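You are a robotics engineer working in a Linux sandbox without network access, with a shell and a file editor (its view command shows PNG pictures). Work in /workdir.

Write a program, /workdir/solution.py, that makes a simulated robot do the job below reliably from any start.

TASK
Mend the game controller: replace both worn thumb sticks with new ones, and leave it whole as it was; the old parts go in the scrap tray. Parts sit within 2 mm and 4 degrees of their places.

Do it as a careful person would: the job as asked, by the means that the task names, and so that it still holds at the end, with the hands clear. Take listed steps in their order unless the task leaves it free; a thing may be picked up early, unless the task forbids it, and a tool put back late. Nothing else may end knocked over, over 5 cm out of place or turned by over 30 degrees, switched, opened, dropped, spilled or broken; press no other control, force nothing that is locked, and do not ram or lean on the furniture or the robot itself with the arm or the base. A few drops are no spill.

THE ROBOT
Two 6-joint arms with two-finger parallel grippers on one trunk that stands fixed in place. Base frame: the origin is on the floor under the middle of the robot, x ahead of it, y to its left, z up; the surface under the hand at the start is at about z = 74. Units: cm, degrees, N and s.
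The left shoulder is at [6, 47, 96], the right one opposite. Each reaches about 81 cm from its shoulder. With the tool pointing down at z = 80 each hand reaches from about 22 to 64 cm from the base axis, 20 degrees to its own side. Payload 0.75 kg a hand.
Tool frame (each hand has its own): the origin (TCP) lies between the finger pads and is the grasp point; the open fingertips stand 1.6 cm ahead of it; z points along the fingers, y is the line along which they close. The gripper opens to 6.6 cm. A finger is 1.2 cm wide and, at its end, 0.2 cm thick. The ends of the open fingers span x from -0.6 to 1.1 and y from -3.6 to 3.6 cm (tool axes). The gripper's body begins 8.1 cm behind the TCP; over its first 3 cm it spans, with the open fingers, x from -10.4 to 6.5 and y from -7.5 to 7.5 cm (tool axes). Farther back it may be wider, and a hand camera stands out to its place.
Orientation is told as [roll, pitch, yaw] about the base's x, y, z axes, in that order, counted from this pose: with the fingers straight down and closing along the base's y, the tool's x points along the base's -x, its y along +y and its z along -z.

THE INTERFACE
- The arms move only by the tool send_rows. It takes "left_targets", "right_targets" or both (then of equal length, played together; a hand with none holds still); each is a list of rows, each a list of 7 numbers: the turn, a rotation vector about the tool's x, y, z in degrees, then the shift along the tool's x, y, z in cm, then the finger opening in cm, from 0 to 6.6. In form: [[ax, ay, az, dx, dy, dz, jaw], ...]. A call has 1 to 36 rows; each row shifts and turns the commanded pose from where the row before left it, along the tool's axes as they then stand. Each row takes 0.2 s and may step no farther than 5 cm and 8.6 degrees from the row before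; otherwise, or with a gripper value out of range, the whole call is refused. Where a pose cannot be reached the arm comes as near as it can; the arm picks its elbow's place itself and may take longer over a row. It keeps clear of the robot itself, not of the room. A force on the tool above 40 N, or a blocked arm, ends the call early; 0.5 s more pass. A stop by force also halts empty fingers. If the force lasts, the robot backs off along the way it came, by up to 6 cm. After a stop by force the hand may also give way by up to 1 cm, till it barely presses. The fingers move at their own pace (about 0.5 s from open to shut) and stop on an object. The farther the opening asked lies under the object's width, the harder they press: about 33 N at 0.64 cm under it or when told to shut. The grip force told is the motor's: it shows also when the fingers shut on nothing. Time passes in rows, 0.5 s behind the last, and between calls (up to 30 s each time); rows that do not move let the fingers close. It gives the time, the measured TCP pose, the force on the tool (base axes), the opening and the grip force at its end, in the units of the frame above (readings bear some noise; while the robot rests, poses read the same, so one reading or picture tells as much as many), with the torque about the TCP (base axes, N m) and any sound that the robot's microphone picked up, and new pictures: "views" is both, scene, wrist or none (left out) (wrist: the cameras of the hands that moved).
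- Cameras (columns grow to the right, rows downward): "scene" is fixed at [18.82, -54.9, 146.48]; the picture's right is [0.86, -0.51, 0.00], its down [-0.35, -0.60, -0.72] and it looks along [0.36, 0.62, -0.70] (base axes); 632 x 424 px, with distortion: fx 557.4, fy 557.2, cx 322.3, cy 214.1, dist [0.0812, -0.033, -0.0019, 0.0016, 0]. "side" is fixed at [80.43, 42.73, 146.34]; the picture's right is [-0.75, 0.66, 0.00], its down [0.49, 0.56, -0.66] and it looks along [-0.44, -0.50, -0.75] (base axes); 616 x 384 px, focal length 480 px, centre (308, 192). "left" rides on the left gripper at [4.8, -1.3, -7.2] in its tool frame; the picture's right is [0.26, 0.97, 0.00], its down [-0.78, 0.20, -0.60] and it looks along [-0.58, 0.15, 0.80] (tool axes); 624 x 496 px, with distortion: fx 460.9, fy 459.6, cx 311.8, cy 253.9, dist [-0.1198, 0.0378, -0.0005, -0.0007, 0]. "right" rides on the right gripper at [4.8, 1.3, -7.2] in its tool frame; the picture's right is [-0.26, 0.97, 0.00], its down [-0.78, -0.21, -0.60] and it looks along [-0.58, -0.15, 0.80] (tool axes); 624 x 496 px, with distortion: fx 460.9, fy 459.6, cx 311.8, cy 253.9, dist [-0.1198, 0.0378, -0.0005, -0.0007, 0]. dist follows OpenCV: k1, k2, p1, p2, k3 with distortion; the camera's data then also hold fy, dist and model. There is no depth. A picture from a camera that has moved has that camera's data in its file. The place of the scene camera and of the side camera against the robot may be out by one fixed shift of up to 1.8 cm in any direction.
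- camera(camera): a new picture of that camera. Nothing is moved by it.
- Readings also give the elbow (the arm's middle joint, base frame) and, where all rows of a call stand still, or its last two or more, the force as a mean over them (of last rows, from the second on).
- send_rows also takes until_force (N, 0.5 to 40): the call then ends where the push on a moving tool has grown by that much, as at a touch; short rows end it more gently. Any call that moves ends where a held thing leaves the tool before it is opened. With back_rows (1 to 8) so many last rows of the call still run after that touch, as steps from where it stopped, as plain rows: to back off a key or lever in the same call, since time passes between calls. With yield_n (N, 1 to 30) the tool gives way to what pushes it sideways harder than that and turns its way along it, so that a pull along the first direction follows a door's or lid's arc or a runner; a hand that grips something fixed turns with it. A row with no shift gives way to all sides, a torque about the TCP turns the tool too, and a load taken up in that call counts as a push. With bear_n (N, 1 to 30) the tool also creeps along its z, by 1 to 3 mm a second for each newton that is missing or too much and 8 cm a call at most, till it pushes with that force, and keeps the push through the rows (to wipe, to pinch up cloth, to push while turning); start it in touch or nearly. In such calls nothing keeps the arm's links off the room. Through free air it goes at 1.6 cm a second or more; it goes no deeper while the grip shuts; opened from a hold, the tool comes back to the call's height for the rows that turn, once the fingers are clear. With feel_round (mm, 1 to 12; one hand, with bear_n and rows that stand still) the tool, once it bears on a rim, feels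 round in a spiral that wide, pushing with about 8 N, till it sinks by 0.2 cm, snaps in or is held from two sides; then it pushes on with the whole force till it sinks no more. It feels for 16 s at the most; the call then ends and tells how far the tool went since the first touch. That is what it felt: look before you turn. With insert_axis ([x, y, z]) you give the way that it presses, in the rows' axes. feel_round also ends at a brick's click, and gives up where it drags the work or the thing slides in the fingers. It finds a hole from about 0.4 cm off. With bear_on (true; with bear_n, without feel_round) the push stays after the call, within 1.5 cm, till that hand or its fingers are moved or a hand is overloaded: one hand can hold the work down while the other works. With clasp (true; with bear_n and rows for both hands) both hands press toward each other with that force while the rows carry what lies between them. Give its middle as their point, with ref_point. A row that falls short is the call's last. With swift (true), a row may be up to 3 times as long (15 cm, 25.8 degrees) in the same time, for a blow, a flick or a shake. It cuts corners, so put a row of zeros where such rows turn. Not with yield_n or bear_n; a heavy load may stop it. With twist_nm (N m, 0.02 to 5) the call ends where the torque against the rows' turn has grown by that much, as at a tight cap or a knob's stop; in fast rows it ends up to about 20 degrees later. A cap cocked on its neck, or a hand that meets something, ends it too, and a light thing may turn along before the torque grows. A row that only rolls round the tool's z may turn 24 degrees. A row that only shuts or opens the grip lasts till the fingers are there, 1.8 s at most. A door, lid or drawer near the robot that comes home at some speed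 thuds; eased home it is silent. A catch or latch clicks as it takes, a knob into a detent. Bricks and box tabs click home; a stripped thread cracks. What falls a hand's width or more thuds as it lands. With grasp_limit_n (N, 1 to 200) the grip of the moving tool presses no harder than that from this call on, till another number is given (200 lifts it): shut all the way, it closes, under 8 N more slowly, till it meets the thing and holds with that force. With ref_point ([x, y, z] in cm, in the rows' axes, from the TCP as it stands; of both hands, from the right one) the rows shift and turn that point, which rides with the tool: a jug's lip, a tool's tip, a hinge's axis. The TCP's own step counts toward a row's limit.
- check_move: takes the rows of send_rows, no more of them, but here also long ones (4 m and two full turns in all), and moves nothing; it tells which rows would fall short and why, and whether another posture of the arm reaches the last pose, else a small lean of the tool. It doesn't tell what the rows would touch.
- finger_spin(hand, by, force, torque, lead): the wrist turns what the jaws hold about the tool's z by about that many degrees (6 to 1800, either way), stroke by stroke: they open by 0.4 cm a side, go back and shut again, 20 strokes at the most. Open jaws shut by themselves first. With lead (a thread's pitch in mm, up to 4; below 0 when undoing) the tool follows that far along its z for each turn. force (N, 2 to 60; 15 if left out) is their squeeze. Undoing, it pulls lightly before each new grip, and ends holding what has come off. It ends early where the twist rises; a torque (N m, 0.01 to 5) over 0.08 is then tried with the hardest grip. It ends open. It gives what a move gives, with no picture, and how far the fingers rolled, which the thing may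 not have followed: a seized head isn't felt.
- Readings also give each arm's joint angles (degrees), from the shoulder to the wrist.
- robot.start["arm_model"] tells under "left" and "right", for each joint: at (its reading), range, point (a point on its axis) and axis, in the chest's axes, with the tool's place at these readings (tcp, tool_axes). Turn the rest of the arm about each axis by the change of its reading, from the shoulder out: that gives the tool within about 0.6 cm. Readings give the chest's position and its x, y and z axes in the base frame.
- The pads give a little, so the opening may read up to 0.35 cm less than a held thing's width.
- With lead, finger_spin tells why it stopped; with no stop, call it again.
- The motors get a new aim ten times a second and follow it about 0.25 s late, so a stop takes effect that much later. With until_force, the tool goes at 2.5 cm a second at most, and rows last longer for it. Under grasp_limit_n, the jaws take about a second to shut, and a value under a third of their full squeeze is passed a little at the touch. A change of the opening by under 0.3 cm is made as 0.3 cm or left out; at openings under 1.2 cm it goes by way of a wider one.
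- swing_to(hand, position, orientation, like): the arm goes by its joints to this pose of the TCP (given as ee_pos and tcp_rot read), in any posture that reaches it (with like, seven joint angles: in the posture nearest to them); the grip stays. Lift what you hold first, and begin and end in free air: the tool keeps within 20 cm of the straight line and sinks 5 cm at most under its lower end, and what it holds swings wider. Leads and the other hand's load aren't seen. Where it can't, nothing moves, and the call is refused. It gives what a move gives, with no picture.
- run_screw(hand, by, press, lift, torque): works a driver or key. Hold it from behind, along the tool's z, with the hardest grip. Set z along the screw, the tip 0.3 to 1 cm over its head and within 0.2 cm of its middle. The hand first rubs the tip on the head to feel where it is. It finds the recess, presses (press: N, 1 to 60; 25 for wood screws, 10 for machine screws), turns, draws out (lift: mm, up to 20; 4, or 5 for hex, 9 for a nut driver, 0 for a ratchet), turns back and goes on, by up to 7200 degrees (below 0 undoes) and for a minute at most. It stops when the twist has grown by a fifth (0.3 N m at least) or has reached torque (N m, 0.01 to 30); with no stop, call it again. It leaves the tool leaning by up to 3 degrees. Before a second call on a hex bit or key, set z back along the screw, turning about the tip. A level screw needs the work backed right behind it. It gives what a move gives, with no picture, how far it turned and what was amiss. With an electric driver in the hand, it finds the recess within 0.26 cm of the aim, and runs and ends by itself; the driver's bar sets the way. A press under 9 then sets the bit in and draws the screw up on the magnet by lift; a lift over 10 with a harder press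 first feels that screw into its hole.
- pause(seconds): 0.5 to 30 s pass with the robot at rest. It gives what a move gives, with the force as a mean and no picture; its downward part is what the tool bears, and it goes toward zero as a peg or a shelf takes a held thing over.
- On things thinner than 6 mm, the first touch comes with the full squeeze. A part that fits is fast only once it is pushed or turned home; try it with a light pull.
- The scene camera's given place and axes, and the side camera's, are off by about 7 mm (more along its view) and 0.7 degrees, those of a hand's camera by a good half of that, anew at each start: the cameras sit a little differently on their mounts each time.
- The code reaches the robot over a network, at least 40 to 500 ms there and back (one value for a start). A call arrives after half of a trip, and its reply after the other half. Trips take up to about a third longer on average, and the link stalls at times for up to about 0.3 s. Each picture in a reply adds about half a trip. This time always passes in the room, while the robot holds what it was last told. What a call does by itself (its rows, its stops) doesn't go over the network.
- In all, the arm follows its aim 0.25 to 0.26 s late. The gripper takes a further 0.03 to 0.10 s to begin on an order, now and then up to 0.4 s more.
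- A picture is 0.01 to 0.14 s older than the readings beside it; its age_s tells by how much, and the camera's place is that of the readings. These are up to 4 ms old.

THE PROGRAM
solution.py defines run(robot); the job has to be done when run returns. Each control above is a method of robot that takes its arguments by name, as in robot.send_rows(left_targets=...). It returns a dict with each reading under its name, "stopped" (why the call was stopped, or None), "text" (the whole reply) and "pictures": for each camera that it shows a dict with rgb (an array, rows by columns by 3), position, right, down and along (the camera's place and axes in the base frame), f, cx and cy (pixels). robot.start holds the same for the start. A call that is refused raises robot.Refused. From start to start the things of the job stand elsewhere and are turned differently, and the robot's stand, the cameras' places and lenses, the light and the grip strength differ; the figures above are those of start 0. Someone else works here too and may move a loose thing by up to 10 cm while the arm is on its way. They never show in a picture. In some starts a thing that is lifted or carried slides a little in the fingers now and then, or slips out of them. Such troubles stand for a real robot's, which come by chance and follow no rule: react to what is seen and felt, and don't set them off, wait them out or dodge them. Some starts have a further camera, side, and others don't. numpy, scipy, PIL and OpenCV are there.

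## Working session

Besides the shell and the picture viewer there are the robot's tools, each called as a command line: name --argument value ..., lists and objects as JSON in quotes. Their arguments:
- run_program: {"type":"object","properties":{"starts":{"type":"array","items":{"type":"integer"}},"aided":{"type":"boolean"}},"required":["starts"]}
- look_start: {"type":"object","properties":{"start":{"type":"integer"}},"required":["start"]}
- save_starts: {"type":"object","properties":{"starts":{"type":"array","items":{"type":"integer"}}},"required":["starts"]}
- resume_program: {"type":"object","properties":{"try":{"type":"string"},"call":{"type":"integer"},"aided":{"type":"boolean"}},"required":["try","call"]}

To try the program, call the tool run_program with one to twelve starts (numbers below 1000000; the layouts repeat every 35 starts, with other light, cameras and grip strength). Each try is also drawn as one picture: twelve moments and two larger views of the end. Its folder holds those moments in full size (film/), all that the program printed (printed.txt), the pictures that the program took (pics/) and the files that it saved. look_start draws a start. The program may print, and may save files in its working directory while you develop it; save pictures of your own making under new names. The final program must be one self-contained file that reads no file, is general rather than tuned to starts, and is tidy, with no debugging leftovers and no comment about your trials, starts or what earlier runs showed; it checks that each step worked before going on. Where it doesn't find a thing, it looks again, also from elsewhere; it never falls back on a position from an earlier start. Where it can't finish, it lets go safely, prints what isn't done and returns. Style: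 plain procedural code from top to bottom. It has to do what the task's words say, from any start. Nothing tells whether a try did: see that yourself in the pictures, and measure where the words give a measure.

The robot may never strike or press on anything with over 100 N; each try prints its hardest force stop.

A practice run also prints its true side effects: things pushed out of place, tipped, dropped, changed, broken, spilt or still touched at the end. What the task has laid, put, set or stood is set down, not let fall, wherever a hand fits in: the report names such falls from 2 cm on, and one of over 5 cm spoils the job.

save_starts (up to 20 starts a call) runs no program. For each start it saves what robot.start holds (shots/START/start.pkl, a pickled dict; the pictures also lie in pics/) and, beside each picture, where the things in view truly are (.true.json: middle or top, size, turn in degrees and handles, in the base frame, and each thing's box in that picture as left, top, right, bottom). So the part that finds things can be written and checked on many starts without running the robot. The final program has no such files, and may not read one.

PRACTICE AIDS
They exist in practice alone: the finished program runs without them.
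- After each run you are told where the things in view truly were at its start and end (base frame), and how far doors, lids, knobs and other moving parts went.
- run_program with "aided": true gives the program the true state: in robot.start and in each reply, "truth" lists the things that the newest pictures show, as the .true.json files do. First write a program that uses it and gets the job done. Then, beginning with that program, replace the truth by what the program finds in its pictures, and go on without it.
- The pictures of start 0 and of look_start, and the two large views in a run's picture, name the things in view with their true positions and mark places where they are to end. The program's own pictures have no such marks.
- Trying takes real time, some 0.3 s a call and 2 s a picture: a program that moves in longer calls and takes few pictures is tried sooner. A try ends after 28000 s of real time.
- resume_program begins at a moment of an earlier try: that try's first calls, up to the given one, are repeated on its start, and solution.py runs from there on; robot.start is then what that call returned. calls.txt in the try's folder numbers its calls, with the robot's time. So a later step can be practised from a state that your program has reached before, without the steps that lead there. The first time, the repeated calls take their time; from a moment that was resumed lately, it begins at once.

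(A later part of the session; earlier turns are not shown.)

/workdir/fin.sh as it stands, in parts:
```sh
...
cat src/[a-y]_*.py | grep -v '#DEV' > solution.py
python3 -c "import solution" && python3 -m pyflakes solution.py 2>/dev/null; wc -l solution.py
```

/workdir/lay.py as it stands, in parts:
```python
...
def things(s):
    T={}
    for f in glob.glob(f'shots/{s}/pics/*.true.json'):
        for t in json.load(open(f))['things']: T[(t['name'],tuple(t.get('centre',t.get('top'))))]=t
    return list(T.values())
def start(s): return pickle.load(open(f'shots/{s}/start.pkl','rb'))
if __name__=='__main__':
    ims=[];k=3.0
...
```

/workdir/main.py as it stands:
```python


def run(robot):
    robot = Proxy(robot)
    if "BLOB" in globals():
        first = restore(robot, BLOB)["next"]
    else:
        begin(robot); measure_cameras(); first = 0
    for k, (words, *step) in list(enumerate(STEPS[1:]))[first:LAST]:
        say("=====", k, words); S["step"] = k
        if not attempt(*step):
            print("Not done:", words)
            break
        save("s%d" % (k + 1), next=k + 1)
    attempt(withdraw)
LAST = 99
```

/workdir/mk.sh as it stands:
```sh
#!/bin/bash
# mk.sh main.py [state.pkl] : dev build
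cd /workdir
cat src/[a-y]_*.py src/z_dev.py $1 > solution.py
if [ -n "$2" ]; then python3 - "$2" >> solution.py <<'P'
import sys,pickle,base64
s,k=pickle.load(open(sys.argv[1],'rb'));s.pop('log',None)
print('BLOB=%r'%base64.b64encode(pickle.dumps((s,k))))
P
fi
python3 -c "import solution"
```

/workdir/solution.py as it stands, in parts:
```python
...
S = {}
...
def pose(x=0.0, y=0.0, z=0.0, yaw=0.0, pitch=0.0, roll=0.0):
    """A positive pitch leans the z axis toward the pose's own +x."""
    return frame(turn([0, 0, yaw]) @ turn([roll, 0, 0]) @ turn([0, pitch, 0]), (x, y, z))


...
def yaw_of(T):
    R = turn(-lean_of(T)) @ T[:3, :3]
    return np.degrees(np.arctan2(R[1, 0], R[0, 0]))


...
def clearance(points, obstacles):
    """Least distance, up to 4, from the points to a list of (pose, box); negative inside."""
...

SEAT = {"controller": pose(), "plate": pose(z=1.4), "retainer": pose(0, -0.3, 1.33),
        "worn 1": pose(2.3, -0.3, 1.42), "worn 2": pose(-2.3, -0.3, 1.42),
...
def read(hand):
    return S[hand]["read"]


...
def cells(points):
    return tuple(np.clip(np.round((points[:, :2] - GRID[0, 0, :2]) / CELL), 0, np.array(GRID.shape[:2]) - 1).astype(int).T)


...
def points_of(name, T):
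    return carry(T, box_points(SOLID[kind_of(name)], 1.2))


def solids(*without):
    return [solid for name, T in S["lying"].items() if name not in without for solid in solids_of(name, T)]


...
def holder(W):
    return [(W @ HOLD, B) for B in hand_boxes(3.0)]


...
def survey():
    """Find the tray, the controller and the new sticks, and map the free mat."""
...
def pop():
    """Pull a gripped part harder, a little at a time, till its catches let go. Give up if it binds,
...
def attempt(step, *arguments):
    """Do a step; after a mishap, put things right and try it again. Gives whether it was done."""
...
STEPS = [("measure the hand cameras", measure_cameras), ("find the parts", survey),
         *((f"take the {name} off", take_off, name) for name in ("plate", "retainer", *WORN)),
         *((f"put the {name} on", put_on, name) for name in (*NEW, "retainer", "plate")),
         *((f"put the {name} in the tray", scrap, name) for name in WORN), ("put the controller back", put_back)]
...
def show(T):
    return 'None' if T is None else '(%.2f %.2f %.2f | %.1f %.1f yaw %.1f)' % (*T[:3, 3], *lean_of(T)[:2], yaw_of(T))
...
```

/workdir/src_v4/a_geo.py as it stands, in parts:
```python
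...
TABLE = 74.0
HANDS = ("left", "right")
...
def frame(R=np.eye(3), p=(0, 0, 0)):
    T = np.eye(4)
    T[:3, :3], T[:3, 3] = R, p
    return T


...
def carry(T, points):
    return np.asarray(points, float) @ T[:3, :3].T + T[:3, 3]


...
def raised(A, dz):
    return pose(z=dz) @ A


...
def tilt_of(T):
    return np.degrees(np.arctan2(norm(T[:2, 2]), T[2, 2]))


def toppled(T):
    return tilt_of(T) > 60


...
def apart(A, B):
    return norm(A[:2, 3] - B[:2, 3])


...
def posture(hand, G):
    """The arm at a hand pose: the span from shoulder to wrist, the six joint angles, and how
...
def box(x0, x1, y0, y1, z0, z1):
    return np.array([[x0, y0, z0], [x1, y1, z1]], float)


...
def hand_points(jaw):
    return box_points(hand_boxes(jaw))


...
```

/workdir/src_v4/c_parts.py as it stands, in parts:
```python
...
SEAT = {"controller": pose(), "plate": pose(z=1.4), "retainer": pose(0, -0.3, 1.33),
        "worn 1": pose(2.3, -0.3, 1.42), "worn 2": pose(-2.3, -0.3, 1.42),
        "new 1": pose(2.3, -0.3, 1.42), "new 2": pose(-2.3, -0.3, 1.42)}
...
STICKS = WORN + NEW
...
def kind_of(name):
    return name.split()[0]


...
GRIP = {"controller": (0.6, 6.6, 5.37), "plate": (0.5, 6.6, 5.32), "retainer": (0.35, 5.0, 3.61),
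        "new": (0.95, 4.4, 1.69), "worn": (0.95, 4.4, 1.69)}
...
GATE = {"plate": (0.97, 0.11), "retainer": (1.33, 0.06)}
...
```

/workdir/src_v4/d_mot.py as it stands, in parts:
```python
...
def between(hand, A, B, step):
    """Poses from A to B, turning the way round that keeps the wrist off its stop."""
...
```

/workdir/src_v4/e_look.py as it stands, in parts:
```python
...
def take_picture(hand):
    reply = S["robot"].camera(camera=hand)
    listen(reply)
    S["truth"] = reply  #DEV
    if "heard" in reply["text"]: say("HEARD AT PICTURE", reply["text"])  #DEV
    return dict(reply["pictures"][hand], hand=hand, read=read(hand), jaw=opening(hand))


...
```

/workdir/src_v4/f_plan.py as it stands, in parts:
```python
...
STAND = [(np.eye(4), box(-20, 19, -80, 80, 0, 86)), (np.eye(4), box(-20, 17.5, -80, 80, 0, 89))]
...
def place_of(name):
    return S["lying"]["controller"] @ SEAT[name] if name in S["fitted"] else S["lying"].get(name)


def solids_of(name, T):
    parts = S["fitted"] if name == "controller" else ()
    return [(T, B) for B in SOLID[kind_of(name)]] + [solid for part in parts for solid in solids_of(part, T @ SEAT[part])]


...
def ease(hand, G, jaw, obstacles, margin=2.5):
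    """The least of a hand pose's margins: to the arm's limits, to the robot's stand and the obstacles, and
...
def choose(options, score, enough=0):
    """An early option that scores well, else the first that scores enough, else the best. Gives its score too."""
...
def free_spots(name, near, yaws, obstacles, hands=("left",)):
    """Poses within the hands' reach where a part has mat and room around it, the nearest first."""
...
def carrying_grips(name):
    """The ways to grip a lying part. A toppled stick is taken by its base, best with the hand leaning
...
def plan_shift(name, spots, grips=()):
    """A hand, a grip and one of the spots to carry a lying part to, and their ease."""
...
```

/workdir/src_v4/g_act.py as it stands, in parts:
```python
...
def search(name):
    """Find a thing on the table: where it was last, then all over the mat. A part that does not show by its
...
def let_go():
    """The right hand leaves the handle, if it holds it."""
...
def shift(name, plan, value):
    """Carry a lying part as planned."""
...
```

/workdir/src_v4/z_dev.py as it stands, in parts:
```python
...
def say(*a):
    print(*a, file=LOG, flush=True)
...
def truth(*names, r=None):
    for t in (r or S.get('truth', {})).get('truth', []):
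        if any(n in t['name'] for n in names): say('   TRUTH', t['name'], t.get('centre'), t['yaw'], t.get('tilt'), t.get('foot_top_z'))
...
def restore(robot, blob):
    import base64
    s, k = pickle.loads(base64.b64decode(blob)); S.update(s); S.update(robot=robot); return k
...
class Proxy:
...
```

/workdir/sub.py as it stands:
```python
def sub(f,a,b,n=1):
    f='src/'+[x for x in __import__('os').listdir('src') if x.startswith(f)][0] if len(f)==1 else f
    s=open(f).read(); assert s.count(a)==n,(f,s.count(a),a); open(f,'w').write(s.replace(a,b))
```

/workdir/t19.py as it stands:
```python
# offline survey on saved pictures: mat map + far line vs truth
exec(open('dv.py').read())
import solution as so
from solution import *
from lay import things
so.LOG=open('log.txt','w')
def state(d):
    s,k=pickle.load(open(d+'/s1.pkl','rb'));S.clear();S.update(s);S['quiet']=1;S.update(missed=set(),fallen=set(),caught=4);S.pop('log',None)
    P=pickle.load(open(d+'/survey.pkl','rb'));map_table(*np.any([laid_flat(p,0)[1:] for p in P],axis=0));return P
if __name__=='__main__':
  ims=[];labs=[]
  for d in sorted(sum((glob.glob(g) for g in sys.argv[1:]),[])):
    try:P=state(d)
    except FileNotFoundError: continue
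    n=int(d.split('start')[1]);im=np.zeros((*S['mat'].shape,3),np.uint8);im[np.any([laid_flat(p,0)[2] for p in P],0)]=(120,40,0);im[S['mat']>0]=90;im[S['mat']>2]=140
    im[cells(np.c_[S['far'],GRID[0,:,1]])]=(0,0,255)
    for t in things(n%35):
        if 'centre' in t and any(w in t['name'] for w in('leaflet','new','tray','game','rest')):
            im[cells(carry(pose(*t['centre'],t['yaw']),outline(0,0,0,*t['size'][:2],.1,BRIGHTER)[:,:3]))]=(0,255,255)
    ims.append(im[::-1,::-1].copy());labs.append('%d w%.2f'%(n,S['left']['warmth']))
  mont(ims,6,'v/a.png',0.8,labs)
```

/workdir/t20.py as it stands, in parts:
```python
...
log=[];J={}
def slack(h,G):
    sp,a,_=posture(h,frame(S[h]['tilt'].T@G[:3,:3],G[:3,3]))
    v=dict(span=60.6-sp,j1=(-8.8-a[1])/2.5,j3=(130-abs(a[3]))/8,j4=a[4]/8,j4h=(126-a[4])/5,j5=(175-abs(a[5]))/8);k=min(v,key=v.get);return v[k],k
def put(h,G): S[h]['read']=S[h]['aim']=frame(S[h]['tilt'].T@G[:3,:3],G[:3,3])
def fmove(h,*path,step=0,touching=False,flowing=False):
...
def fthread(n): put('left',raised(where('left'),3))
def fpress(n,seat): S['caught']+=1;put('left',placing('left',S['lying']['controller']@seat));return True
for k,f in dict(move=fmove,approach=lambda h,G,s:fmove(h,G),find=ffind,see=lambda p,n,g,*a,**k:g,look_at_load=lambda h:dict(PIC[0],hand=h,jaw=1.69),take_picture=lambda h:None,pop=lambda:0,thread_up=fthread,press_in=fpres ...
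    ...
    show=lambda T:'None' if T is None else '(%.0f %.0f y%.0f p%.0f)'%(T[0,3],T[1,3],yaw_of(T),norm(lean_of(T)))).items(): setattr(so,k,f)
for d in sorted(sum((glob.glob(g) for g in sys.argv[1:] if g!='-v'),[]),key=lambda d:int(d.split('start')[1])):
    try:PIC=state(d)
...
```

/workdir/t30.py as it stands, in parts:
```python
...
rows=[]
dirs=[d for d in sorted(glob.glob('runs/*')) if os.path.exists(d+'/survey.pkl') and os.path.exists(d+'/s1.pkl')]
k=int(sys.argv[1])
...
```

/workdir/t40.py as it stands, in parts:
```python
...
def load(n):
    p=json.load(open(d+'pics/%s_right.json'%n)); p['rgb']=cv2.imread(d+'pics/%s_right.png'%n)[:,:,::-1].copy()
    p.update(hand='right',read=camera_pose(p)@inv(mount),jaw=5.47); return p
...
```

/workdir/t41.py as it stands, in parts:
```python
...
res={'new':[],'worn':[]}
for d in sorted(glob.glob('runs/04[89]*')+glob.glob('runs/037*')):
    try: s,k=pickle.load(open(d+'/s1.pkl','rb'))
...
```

```bash
cd /workdir; cat > t42.py <<'E'
# Monte Carlo of displaced parts against the planner (fake motion): t42.py seed n [names]
import sys,glob,os,pickle,time,warnings
warnings.simplefilter('ignore')
import solution as so
from solution import *
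from lay import things
so.LOG=open('/dev/null','w')
src=open('t20.py').read()
V=False;log=[];J={}
exec(src[src.index('def slack'):src.index('for d in sorted')])
so.print=lambda *a:log.append('T:'+a[0][9:-1])
so.truth=lambda *a,**k:0
so.search=lambda n:S['missed'].discard(n)
def quiet(*a):
    if a[0]=='SHIFT': log.append('%s:%s%s'%(a[1],a[2][0],a[6]))
    if a[0] in('WORK','SHIFT','PARK','FIT','SCRAP') and a[-1]<-0.5: log.append('!%s %.1f'%(a[0],a[-1]))
so.say=quiet
class R: Refused=KeyError
dirs=[d for d in sorted(glob.glob('runs/04[89]*')+glob.glob('runs/05[1-9]*')) if os.path.exists(d+'/s11.pkl') and os.path.exists(d+'/survey.pkl')]
PIC=pickle.load(open(dirs[0]+'/survey.pkl','rb'))
CASES={'controller':1,'new 1':5,'new 2':6,'retainer':7,'plate':8,'worn 1':9,'worn 2':10}
names=sys.argv[3].split(',') if len(sys.argv)>3 else list(CASES)
def case(seed):
    rng=np.random.default_rng(seed)
    d=dirs[rng.integers(len(dirs))];name=names[rng.integers(len(names))];k=CASES[name]
    s,_=pickle.load(open(d+'/s%d.pkl'%k,'rb'));S.clear();S.update(s);S['robot']=R;S.pop('log',None)
    A=S['lying'][name]
    for _ in range(300):
        a=rng.uniform(0,2*np.pi);r=rng.uniform(4,10)
        T=pose(A[0,3]+r*np.cos(a),A[1,3]+r*np.sin(a),A[2,3],yaw_of(A)+rng.uniform(-40,40));P=points_of(name,T)
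        hold_=holder(S['lying']['controller']) if S['holding'] else []
        if S['mat'][cells(P)].min()>0.3 and T[0,3]>22 and clearance(P,solids(name)+hold_)>0.1: break
    else: return None
    S['lying'][name]=T
    return d,name,k,T,clearance(P,solids(name)+hold_)
if __name__=='__main__':
  for seed in (range(int(sys.argv[1]),int(sys.argv[1])+int(sys.argv[2])) if sys.argv[2].isdigit() else map(int,sys.argv[1].split(','))):
    c=case(seed)
    if c is None: continue
    d,name,k,T,cl=c;n=int(d.split('start')[1])
    J.update(left=4.8,right=3.0 if S['holding'] else 6.6);log.clear();WORST={};ROWS=[0];LASTN=[0];t0=time.time();STEP=k
    LEAF=[pose(*t['centre'][:2],74,t['yaw'])@pose(0,-t['size'][1]/2) for t in things(n%35) if 'leaflet' in t['name']]
    ok=attempt(*STEPS[k+1][1:])
    print(seed,'OK ' if ok else 'FAIL',n,name,so.show(T),'gap %.1f'%cl,'%.0fs'%(time.time()-t0),*log[:8],*['[%s %s %.1f]'%(k[1][0],k[2],v) for k,v in WORST.items() if v<0],flush=True)
E
./mk.sh main.py; (timeout 500 python3 t42.py 0 100 > v/mcA.txt 2>&1 &  timeout 500 python3 t42.py 100 100 > v/mcB.txt 2>&1; wait); cat v/mc[AB].txt | wc -l; grep -c FAIL v/mc[AB].txt; grep -h "FAIL\|!\|\[\|Error" v/mc[AB].txt | cut -c1-210
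```

```text
200
v/mcA.txt:7
v/mcB.txt:5
6 FAIL 164 retainer (64 21 y-90 p0) gap 4.0 0s T:there is no way to move the retainer T:there is no way to move the retainer T:there is no way to move the retainer T:there is no way to move the retainer T:there
13 FAIL 209 worn 2 (60 1 y-98 p0) gap 4.0 0s T:there is no way to move the worn 2 T:there is no way to move the worn 2 T:there is no way to move the worn 2 T:there is no way to move the worn 2 T:there is no way
26 FAIL 209 retainer (26 13 y-87 p0) gap 2.8 0s T:there is no way to move the retainer T:there is no way to move the retainer T:there is no way to move the retainer T:there is no way to move the retainer T:ther
29 OK  210 controller (44 10 y-138 p0) gap 4.0 4s new 1:l(56 18 y78 p0) !SHIFT -0.5 controller:l(44 10 y-102 p0)
37 OK  134 plate (49 11 y-48 p0) gap 2.5 0s !FIT -1.1
63 FAIL 164 retainer (61 22 y-103 p0) gap 4.0 0s T:there is no way to move the retainer T:there is no way to move the retainer T:there is no way to move the retainer T:there is no way to move the retainer T:the
68 FAIL 200 retainer (59 24 y-125 p0) gap 0.1 0s T:there is no way to move the retainer T:there is no way to move the retainer T:there is no way to move the retainer T:there is no way to move the retainer T:the
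71 OK  210 new 1 (56 7 y63 p0) gap 1.7 0s new 1:l(53 10 y77 p0) [l arm -0.1]
72 OK  211 worn 1 (52 -0 y-116 p0) gap 1.5 1s !SCRAP -0.7
74 OK  135 worn 2 (45 -1 y-118 p0) gap 0.5 1s worn 2:r(48 -0 y-90 p0) !SHIFT -1.5
93 FAIL 211 worn 2 (45 2 y-90 p0) gap 0.2 0s T:there is no way to move the worn 2 T:there is no way to move the worn 2 T:there is no way to move the worn 2 T:there is no way to move the worn 2 T:there is no way
94 OK  130 new 1 (60 8 y52 p0) gap 0.4 4s new 1:l(35 31 y-94 p0) !SHIFT -0.7
95 FAIL 164 retainer (61 19 y-113 p0) gap 4.0 0s T:there is no way to move the retainer T:there is no way to move the retainer T:there is no way to move the retainer T:there is no way to move the retainer T:the
102 FAIL 164 new 1 (38 -2 y117 p0) gap 0.2 1s T:there is no way to move the new 1 T:there is no way to move the new 1 T:there is no way to move the new 1 T:there is no way to move the new 1 T:there is no way to
113 OK  137 controller (41 7 y-69 p0) gap 1.9 18s new 1:r(29 16 y78 p0) !SHIFT -0.6 new 2:l(47 18 y78 p0) controller:l(41 7 y-102 p0)
115 FAIL 204 plate (25 10 y-105 p0) gap 4.0 0s T:there is no way to move the plate T:there is no way to move the plate T:there is no way to move the plate T:there is no way to move the plate T:there is no way t
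127 OK  200 controller (51 16 y-40 p0) gap 4.0 10s new 1:l(47 30 y-122 p0) new 2:l(59 20 y88 p0) !SHIFT -0.8 controller:l(52 13 y-92 p0)
135 FAIL 200 retainer (59 23 y-105 p0) gap 0.3 0s T:there is no way to move the retainer T:there is no way to move the retainer T:there is no way to move the retainer T:there is no way to move the retainer T:th
142 OK  130 controller (51 1 y-94 p0) gap 3.5 17s new 1:l(40 -0 y78 p0) !SHIFT -1.2 new 1:l(35 13 y-132 p0) new 2:l(48 30 y-132 p0) controller:r(47 7 y-102 p0)
146 OK  209 worn 1 (45 8 y-107 p0) gap 1.0 2s worn 1:l(40 -4 y-90 p0) !SHIFT -1.0
150 OK  200 controller (47 3 y-46 p0) gap 4.0 12s new 1:l(48 30 y-132 p0) new 2:l(53 12 y78 p0) !SHIFT -0.8 controller:l(44 4 y-102 p0)
152 OK  205 new 1 (31 9 y-59 p0) gap 0.5 0s [l arm -0.5]
154 OK  137 plate (57 12 y-102 p0) gap 4.0 0s !FIT -0.6
178 OK  201 worn 1 (56 4 y-68 p0) gap 2.4 0s !SCRAP -0.5 [l leaf -0.2]
179 FAIL 211 worn 2 (60 0 y-114 p0) gap 4.0 0s T:there is no way to move the worn 2 T:there is no way to move the worn 2 T:there is no way to move the worn 2 T:there is no way to move the worn 2 T:there is no w
183 OK  211 worn 2 (58 -1 y-118 p0) gap 4.0 1s !SCRAP -0.6
186 FAIL 130 retainer (46 26 y-91 p0) gap 0.6 0s T:there is no way to move the retainer T:there is no way to move the retainer T:there is no way to move the retainer T:there is no way to move the retainer T:the
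```

```bash
cd /workdir; cat > t43.py <<'E'
import sys
seeds=[int(s) for s in sys.argv[1].split(',')]; sys.argv=sys.argv[:1]+['0','0']+sys.argv[2:]
from t42 import *
def parts(hand,G,jaw,name):
    span,a,_=posture(hand,frame(S[hand]['tilt'].T@G[:3,:3],G[:3,3]))
    v=dict(span=60.6-span,j1=(-9-a[1])/2.5,j3=(120-abs(a[3]))/8,j4=(a[4]-2)/8,j4h=(126-a[4])/5,j5=(175-abs(a[5]))/8)
    v={k:x-2.5 for k,x in v.items()}
    P=carry(G,hand_points(jaw)); v['ahead']=np.min(S["far"][cells(P)[1]]+0.5*(P[:,2]-TABLE)-P[:,0])
    r=lambda o:min(clearance(P,o)-0.5,4*(clearance(P,o)-0.5))
    v['stand']=r(STAND)
    for o in S['lying']:
        if o!=name: v[o]=r(solids_of(o,S['lying'][o]))
    if hand=='left' and S['holding']: v['holder']=r(holder(S['lying']['controller']))
    return v
for seed in seeds:
    d,name,k,T,cl=case(seed); n=int(d.split('start')[1])
    L=[pose(*t['centre'][:2],74,t['yaw'])@pose(0,-t['size'][1]/2) for t in things(n%35) if 'controller leaflet' in t['name']]
    print(seed,n,name,so.show(T),'far',S['far'][cells(T[None,:3,3])[1]],'leaf clearance',[round(clearance(carry(inv(l),points_of(name,T)),[(np.eye(4),box(-19,19,0,14,0,30))]),1) for l in L])
    rows=[]
    for hand in HANDS:
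        for g in carrying_grips(name):
            v=parts(hand,T@g,GRIP[kind_of(name)][1],name); rows.append((min(v.values()),hand,so.show(g),{k:round(float(x),1) for k,x in v.items() if x<0}))
    for r in sorted(rows,key=lambda r:-r[0])[:3]: print('    ',*r[1:])
E
python3 t43.py 6,13,26,63,68,93,95,102,115,135,179,186
```

```text
6 164 retainer (64 21 y-90 p0) far [68.75] leaf clearance [np.float64(3.7)]
     left (0 0 y180 p35) {'span': -1.4, 'j1': -3.4}
     left (0 0 y180 p20) {'span': -2.5, 'j1': -6.0}
     left (0 0 y0 p0) {'span': -5.3, 'j1': -6.1, 'ahead': -5.6}
13 209 worn 2 (60 1 y-98 p0) far [63.] leaf clearance [np.float64(2.7)]
     left (0 0 y-120 p35) {'span': -0.8, 'j1': -1.9, 'j5': -2.8}
     right (0 0 y-30 p35) {'span': -2.1, 'j1': -4.7, 'j5': -0.9}
     left (0 0 y-120 p20) {'span': -5.8, 'j1': -6.3, 'j5': -2.9}
26 209 retainer (26 13 y-87 p0) far [63.] leaf clearance [4.0]
     right (0 0 y0 p35) {'stand': -2.8}
     right (0 0 y0 p20) {'stand': -3.2}
     right (0 0 y180 p20) {'stand': -3.3}
63 164 retainer (61 22 y-103 p0) far [68.75] leaf clearance [4.0]
     left (0 0 y0 p20) {'span': -1.7, 'j1': -2.9}
     left (0 0 y180 p20) {'span': -1.7, 'j1': -2.9}
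     left (0 0 y180 p35) {'span': -1.7, 'j1': -4.1}
68 200 retainer (59 24 y-125 p0) far [72.75] leaf clearance []
     left (0 0 y0 p20) {'span': -1.5, 'j1': -2.4, 'worn 1': -2.6}
     left (0 0 y0 p20) {'worn 1': -2.7}
     left (0 0 y180 p20) {'worn 1': -2.7}
93 211 worn 2 (45 2 y-90 p0) far [61.25] leaf clearance [4.0]
     left (0 0 y-90 p20) {'controller': -2.8}
     right (0 0 y-90 p20) {'span': -0.1, 'controller': -2.8}
     left (0 0 y-90 p35) {'controller': -3.5}
95 164 retainer (61 19 y-113 p0) far [66.75] leaf clearance [np.float64(2.2)]
     left (0 0 y0 p0) {'span': -3.2, 'j1': -6.1}
     left (0 0 y180 p0) {'span': -3.1, 'j1': -6.1, 'ahead': -1.5}
     left (0 0 y0 p20) {'span': -3.2, 'j1': -6.6}
102 164 new 1 (38 -2 y117 p0) far [57.] leaf clearance [4.0]
     left (0 0 y-60 p35) {'controller': -2.1, 'holder': -1.9}
     right (0 0 y150 p20) {'tray': -2.3}
     right (0 0 y150 p35) {'tray': -2.4}
115 204 plate (25 10 y-105 p0) far [62.] leaf clearance []
     left (0 0 y180 p35) {'stand': -6.4}
     left (0 0 y180 p20) {'stand': -8.3}
     left (0 0 y0 p20) {'stand': -8.3}
135 200 retainer (59 23 y-105 p0) far [72.75] leaf clearance []
     left (0 0 y180 p20) {'span': -1.2, 'j1': -2.3, 'worn 1': -2.6}
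     left (0 0 y0 p20) {'span': -1.4, 'j1': -2.8, 'worn 1': -2.6}
     left (0 0 y180 p35) {'worn 1': -2.8}
179 211 worn 2 (60 0 y-114 p0) far [61.25] leaf clearance [np.float64(-0.8)]
     left (0 0 y-90 p35) {'span': -1.1, 'j1': -2.2}
     left (0 0 y-120 p35) {'span': -1.0, 'j1': -2.2, 'ahead': -0.3}
     right (0 0 y-30 p35) {'span': -1.4, 'j1': -2.8, 'j5': -1.8}
186 130 retainer (46 26 y-91 p0) far [72.5] leaf clearance []
     left (0 0 y180 p35) {'plate': -2.2}
     left (0 0 y180 p0) {'plate': -2.6}
     left (0 0 y0 p0) {'plate': -2.6}
```

```bash
cd /workdir; python3 - <<'E'
from sub import sub
sub('c','''# The fingertips' height on a part, the opening to come with, and the opening once it is gripped.
GRIP = {"controller": (0.6, 6.6, 5.37), "plate": (0.5, 6.6, 5.32), "retainer": (0.35, 5.0, 3.61),
        "new": (0.95, 4.4, 1.69), "worn": (0.95, 4.4, 1.69)}
''','''# The fingertips' height on a part, the opening to come with, and the opening once it is gripped.
# The bridge is the web between the two openings of the plate or the retainer.
GRIP = {"controller": (0.6, 6.6, 5.37), "plate": (0.5, 6.6, 5.32), "retainer": (0.35, 5.0, 3.61),
        "new": (0.95, 4.4, 1.69), "worn": (0.95, 4.4, 1.69), "plate bridge": (0.65, 4.3, 2.6), "retainer bridge": (0.4, 4.2, 2.5)}
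''')
sub('f','''def carrying_grips(name):
    """The ways to grip a lying part. A toppled stick is taken by its base, best with the hand leaning
    toward its cap, or else end to end."""
''','''def openings(name, grip):
    """The fingers' opening before and after they close on a part in this grip."""
    return GRIP[kind_of(name) + " bridge" * (name in GATE and abs(grip[0, 1]) > 0.7)][1:]


def carrying_grips(name):
    """The usual ways to grip a lying part. A toppled stick is taken by its base, best with the hand
    leaning toward its cap, or else end to end."""
''')
sub('f','''    if name in STICKS:
        return [pose(0, 0, z + (pitch - 20) / 100, yaw, pitch) for pitch in (20, 35) for yaw in range(0, 360, 30)]
    return [pose(0, 0, z, yaw, pitch) for pitch in (20, 35, 0, -20) for yaw in (180, 0)]


def carrying_ease(hand, name, grip, A, B, obstacles):
    """The ease of taking a part from A to B in one grip."""
    _, jaw, width = GRIP[kind_of(name)]
    least = (41 - max(tilt_of(A @ grip), tilt_of(B @ grip))) / 3
    if least > -2:
        least = min(least, ease(hand, A @ grip, jaw, obstacles), ease(hand, B @ grip, min(jaw, width + 1.5), obstacles))
    if least < -2:
        return least - 3
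    start = raised(A @ grip, 5)
    way = between(hand, start, raised(B @ grip, 5), 3)
    return min(least, 27 - len(way), *(ease(hand, G, jaw, obstacles) for G in [start, *way[::-2]]))
''','''    pitches, yaws = ((20, 35), range(0, 360, 30)) if name in STICKS else ((20, 35, 0, -20), (180, 0))
    return [pose(0, 0, z + 0.15 * (pitch > 20), yaw, pitch) for pitch in pitches for yaw in yaws]


def cramped_grips(name):
    """Further ways to grip a part that lies close to something, or at the edge of the hands' reach."""
    if name in GATE:
        middle = pose(0, SEAT["new 1"][1, 3] - SEAT[name][1, 3], GRIP[name + " bridge"][0])
        return [middle @ pose(yaw=yaw) @ pose(-pitch / 80, pitch=pitch) for pitch in (20, 0, -20) for yaw in (90, -90)]
    if name in STICKS and not toppled(S["lying"][name]):
        return [pose(0, 0, GRIP["new"][0] + 0.15, yaw, pitch) for pitch in (15, 35, -20, -35) for yaw in range(0, 360, 15)]
    return []


def carrying_ease(hand, name, grip, A, B, obstacles, allowance=0):
    """The ease of taking a part from A to B in one grip. The allowance makes up for a cramped start."""
    jaw, width = openings(name, grip)
    end = (41 - max(tilt_of(A @ grip), tilt_of(B @ grip))) / 3
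    if end > -2:
        end = min(end, ease(hand, B @ grip, min(jaw, width + 1.5), obstacles))
    least = end if end < -2 else min(end, ease(hand, A @ grip, jaw, obstacles))
    if least < -2:
        return least - 3
    start = raised(A @ grip, 5)
    way = between(hand, start, raised(B @ grip, 5), 3)
    least = min(least, 27 - len(way), *(ease(hand, G, jaw, obstacles) for G in [start, *way[::-2]]))
    return least if least < -2 else min(least + allowance, end)
''')
sub('f','''    takes = [(hand, grip) for hand in HANDS for grip in grips or carrying_grips(name)]
    values = np.array([ease(hand, T @ grip, GRIP[kind_of(name)][1], obstacles[hand]) for hand, grip in takes])
    enough = min(0, values.max() - 0.5)
    if enough < -2.5:
        return None, enough
    takes = [take for take, value in zip(takes, values) if value >= enough]
    return choose(((hand, grip, spot) for spot in spots for hand, grip in takes),
                  lambda o: carrying_ease(o[0], name, o[1], T, o[2], obstacles[o[0]]), enough)
''','''    takes, best = [], -99
    for group in [grips] if grips else [carrying_grips(name), cramped_grips(name)]:
        if best < -1:
            takes += [(hand, grip, min(ease(hand, raised(T @ grip, dz), openings(name, grip)[0], obstacles[hand]) for dz in (0, 5)))
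                      for hand in HANDS for grip in group]
            best = max(value for *_, value in takes)
    if best < -2:
        return None, best
    allowance = max(0, 0.5 - best)
    takes = [(hand, grip) for hand, grip, value in takes if value + allowance >= 0]
    return choose(((hand, grip, spot) for spot in spots for hand, grip in takes),
                  lambda o: carrying_ease(o[0], name, o[1], T, o[2], obstacles[o[0]], allowance))
''')
sub('f','''def choose(options, score, enough=0):
    """An early option that scores well, else the first that scores enough, else the best. Gives its score too."""''','''def choose(options, score):
    """An early option that scores well, else the first that scores zero, else the best. Gives its score too."""''')
sub('f','''        if best[1] >= enough + max(0, 0.5 - n / 200):''','''        if best[1] >= max(0, 0.5 - n / 200):''')
sub('g','''    _, jaw, width = GRIP[kind_of(name)]
    guess = place_of(name)''','''    jaw, width = openings(name, grip)
    guess = place_of(name)''')
sub('h','''    for name in S["missed"] - S["fallen"]:
        search(name)
''','''    if S["tries"] > 1:
        let_go()
    for name in S["missed"] - S["fallen"]:
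        search(name)
''')
E
grep -n "choose(" src/*.py | cut -c1-170; sed -i 's/if j==0: J\[h\]=3.0.*/if j==0: J[h]=3.0 if S["holding"] and h=="right" else WID[0]/; s/^def put(h,G)/WID=[0];_op=so.openings\ndef fop(n,g):\n    r=_op(n,g);WID[0]=r[1];return r\nso.openings=fop\ndef put(h,G)/' t20.py
./mk.sh main.py; (timeout 550 python3 t42.py 0 100 > v/mcA.txt 2>&1 &  timeout 550 python3 t42.py 100 100 > v/mcB.txt 2>&1; wait); cat v/mc[AB].txt | wc -l; grep -c FAIL v/mc[AB].txt; grep -h "FAIL\|!\|\[\|Error\|T:" v/mc[AB].txt | cut -c1-210
```

```text
src/f_plan.py:69:def choose(options, score):
src/f_plan.py:154:    return choose(((hand, grip, spot) for spot in spots for hand, grip in takes),
src/f_plan.py:163:    return choose(options, lambda o: carrying_ease("left", name, o[0], T, W @ o[1], obstacles))
src/f_plan.py:177:    return W if work_ease(W) >= -0.5 else choose(spots, work_ease)[0]
src/h_job.py:82:    spot, value = choose(spots, lambda T: carrying_ease("left", name, grip, W @ SEAT[name], T, obstacles))
59
v/mcA.txt:0
v/mcB.txt:0
    ok=attempt(*STEPS[k+1][1:])
    if clearance(points_of(name, T), kept) > 1.5 and plan_fitting(name, T, W)[1] > (-0.5 if name in NEW else -1.2):
    return choose(options, lambda o: carrying_ease("left", name, o[0], T, W @ o[1], obstacles))
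    return choose(options, lambda o: carrying_ease("left", name, o[0], T, W @ o[1], obstacles))
    return GRIP[kind_of(name) + " bridge" * (name in GATE and abs(grip[0, 1]) > 0.7)][1:]
TypeError: can't multiply sequence by non-int of type 'numpy.bool'
    ok=attempt(*STEPS[k+1][1:])
    if clearance(points_of(name, T), kept) > 1.5 and plan_fitting(name, T, W)[1] > (-0.5 if name in NEW else -1.2):
    return choose(options, lambda o: carrying_ease("left", name, o[0], T, W @ o[1], obstacles))
    return choose(options, lambda o: carrying_ease("left", name, o[0], T, W @ o[1], obstacles))
    return GRIP[kind_of(name) + " bridge" * (name in GATE and abs(grip[0, 1]) > 0.7)][1:]
TypeError: can't multiply sequence by non-int of type 'numpy.bool'
```

```bash
cd /workdir; python3 - <<'E'
from sub import sub
sub('f','''    return GRIP[kind_of(name) + " bridge" * (name in GATE and abs(grip[0, 1]) > 0.7)][1:]
''','''    return GRIP[name + " bridge" if name in GATE and abs(grip[0, 1]) > 0.7 else kind_of(name)][1:]
''')
E
./mk.sh main.py; (timeout 570 python3 t42.py 0 100 > v/mcA.txt 2>&1 &  timeout 570 python3 t42.py 100 100 > v/mcB.txt 2>&1; wait); cat v/mc[AB].txt | wc -l; grep -c FAIL v/mc[AB].txt; grep -h "FAIL\|!\|\[\|Error\|T:" v/mc[AB].txt | cut -c1-210; grep -h "^\(6\|13\|26\|63\|68\|93\|95\|102\|115\|135\|179\|186\) " v/mc[AB].txt | cut -c1-200
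```

```text
200
v/mcA.txt:1
v/mcB.txt:1
13 FAIL 209 worn 2 (60 1 y-98 p0) gap 4.0 1s T:there is no way to move the worn 2 T:there is no way to move the worn 2 T:there is no way to move the worn 2 T:there is no way to move the worn 2 T:there is no way
26 OK  209 retainer (26 13 y-87 p0) gap 2.8 1s T:there is no way to move the retainer T:there is no way to move the retainer retainer:l(28 14 y-93 p0)
37 OK  134 plate (49 11 y-48 p0) gap 2.5 0s !FIT -1.1
71 OK  210 new 1 (56 7 y63 p0) gap 1.7 0s new 1:l(53 10 y77 p0) [l arm -0.1]
72 OK  211 worn 1 (52 -0 y-116 p0) gap 1.5 1s !SCRAP -0.7
113 OK  137 controller (41 7 y-69 p0) gap 1.9 16s new 1:r(29 16 y78 p0) !SHIFT -0.6 new 2:l(47 18 y78 p0) controller:l(41 7 y-102 p0)
141 OK  139 worn 1 (53 4 y-116 p0) gap 1.8 1s !SCRAP -0.7
152 OK  205 new 1 (31 9 y-59 p0) gap 0.5 0s [l arm -0.5]
154 OK  137 plate (57 12 y-102 p0) gap 4.0 0s !FIT -0.6
178 OK  201 worn 1 (56 4 y-68 p0) gap 2.4 1s [l leaf -0.2]
179 FAIL 211 worn 2 (60 0 y-114 p0) gap 4.0 2s T:there is no way to move the worn 2 T:there is no way to move the worn 2 T:there is no way to move the worn 2 T:there is no way to move the worn 2 T:there is no w
6 OK  164 retainer (64 21 y-90 p0) gap 4.0 0s retainer:l(59 22 y-103 p0)
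13 FAIL 209 worn 2 (60 1 y-98 p0) gap 4.0 1s T:there is no way to move the worn 2 T:there is no way to move the worn 2 T:there is no way to move the worn 2 T:there is no way to move the worn 2 T:there
26 OK  209 retainer (26 13 y-87 p0) gap 2.8 1s T:there is no way to move the retainer T:there is no way to move the retainer retainer:l(28 14 y-93 p0)
63 OK  164 retainer (61 22 y-103 p0) gap 4.0 0s retainer:l(59 22 y-103 p0)
68 OK  200 retainer (59 24 y-125 p0) gap 0.1 1s retainer:l(58 26 y-122 p0)
93 OK  211 worn 2 (45 2 y-90 p0) gap 0.2 3s worn 2:l(38 -6 y-90 p0)
95 OK  164 retainer (61 19 y-113 p0) gap 4.0 0s retainer:l(59 22 y-103 p0)
102 OK  164 new 1 (38 -2 y117 p0) gap 0.2 7s new 1:r(30 -0 y167 p0) new 1:l(30 16 y47 p0)
115 OK  204 plate (25 10 y-105 p0) gap 4.0 1s plate:l(28 10 y-100 p0)
135 OK  200 retainer (59 23 y-105 p0) gap 0.3 1s retainer:l(56 25 y-92 p0)
179 FAIL 211 worn 2 (60 0 y-114 p0) gap 4.0 2s T:there is no way to move the worn 2 T:there is no way to move the worn 2 T:there is no way to move the worn 2 T:there is no way to move the worn 2 T:the
186 OK  130 retainer (46 26 y-91 p0) gap 0.6 0s retainer:l(48 26 y-93 p0)
```

```bash
cd /workdir; cat > mg.py <<'E'


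def run(robot):
    robot = Proxy(robot)
    restore(robot, BLOB); S["tries"] = 0
    def test(name, k):
        T = S["lying"][name]; grips = cramped_grips(name)[k]
        grips = grips if isinstance(grips, list) else [grips]
        spots = (P for P in free_spots(name, T, [yaw_of(T) + a for a in (10, -10)], solids(name) + holder(S["lying"]["controller"])) if apart(P, T) > 2)
        plan, value = plan_shift(name, spots, grips)
        say("=====", name, k, value)
        if value < -2: return
        shift(name, plan, value); take_picture("left"); truth(name[:3], "face")
    for name, k in (("retainer", slice(0, 2)), ("retainer", slice(2, 4)), ("retainer", slice(4, 6)), ("plate", slice(0, 2)), ("plate", slice(2, 4)), ("plate", slice(4, 6)),
                    ("new 1", slice(72, 96)), ("worn 2", slice(48, 72)), ("worn 1", slice(72, 96)), ("new 2", slice(0, 24))):
        attempt(test, name, k)
    attempt(withdraw)
E
./mk.sh mg.py runs/051_start211/s5.pkl; grep "SAVED s5" runs/051_start211/log.txt; python3 - <<'E'
import re
t=float(re.search(r'SAVED s5 t (\S+)',open('/workdir/runs/051_start211/log.txt').read())[1])
print([l for l in open('/workdir/runs/051_start211/calls.txt') if l[0].isdigit() and abs(float(l.split()[1])-t)<1])
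E
```

```text
SAVED s5 t 222.6
['160 222.6 s send_rows\n', '161 222.7 s camera\n']
```

resume_program --try "runs/051_start211" --call 161 --aided true

```text
start 211: the program ran to its end; ended at 747 s after 354 calls; force stops 0; side effects: none; picture: runs/052_start211/film.png
truly, at the start (base frame, cm): game controller middle [37.7, 6.8, 75.1], turned -104.0 degrees; new thumb stick middle [48.6, 10.4, 75.3], turned 78.0 degrees; new thumb stick middle [51.2, 18.1, 75.3], turned -68.0 degrees; stick retainer middle [39.8, 6.3, 75.7], turned -104.0 degrees; controller faceplate middle [40.1, 6.2, 76.1], turned -104.0 degrees; worn thumb stick middle [40.3, 8.5, 76.6], turned -104.0 degrees; worn thumb stick middle [39.2, 4.1, 76.6], turned -104.0 degrees; scrap top [48.8, -12.0, 74.4], turned -90.0 degrees; scrap tray middle [48.8, -12.0, 75.4], turned -90.0 degrees; controller leaflet middle [70.4, 8.6, 87.3], turned -87.0 degrees; flat battery middle [41.8, 51.0, 75.4], turned -90.0 degrees; large parts rest middle [41.8, 51.0, 74.9], turned -90.0 degrees; cloth tray middle [41.8, -35.0, 75.1], turned -90.0 degrees; phone frame middle [32.6, 51.0, 75.4], turned -90.0 degrees; phone back shell middle [51.0, 51.0, 75.5], turned -90.0 degrees
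truly, at the end (base frame, cm): game controller middle [37.7, 6.6, 75.1], turned -104.0 degrees; new thumb stick middle [48.5, 12.3, 75.3], turned 87.0 degrees; new thumb stick middle [52.4, 18.2, 75.3], turned -148.0 degrees; controller faceplate middle [43.2, 21.9, 74.6], turned -106.0 degrees; worn thumb stick middle [53.0, 5.0, 75.3], turned -78.0 degrees; worn thumb stick middle [48.8, -0.3, 75.3], turned -80.0 degrees; scrap top [48.8, -12.0, 74.4], turned -90.0 degrees; cloth tray middle [41.8, -35.0, 75.1], turned -90.0 degrees; large parts rest middle [41.8, 51.0, 74.9], turned -90.0 degrees; phone back shell middle [51.0, 51.0, 75.5], turned -90.0 degrees; scrap tray middle [48.8, -12.0, 75.4], turned -90.0 degrees
Trouble: the plate was not gripped.
Trouble: the plate was not gripped.
Trouble: the plate was not gripped.
Trouble: the plate was not gripped.
Trouble: the plate was not gripped.
Trouble: the plate was not gripped.
Trouble: the plate was not gripped.
Trouble: the plate was not gripped.
Trouble: the plate was not gripped.
Trouble: the plate was not gripped.
Trouble: the plate was not gripped.
Trouble: the plate was not gripped.
Trouble: the plate was not gripped.
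Trouble: the plate was not gripped.
Trouble: the plate was not gripped.
Trouble: the plate was not gripped.
Trouble: the plate was not gripped.
Trouble: the plate was not gripped.
Trouble: the plate was not gripped.
Trouble: the plate was not gripped.
Trouble: the plate was not gripped.
```

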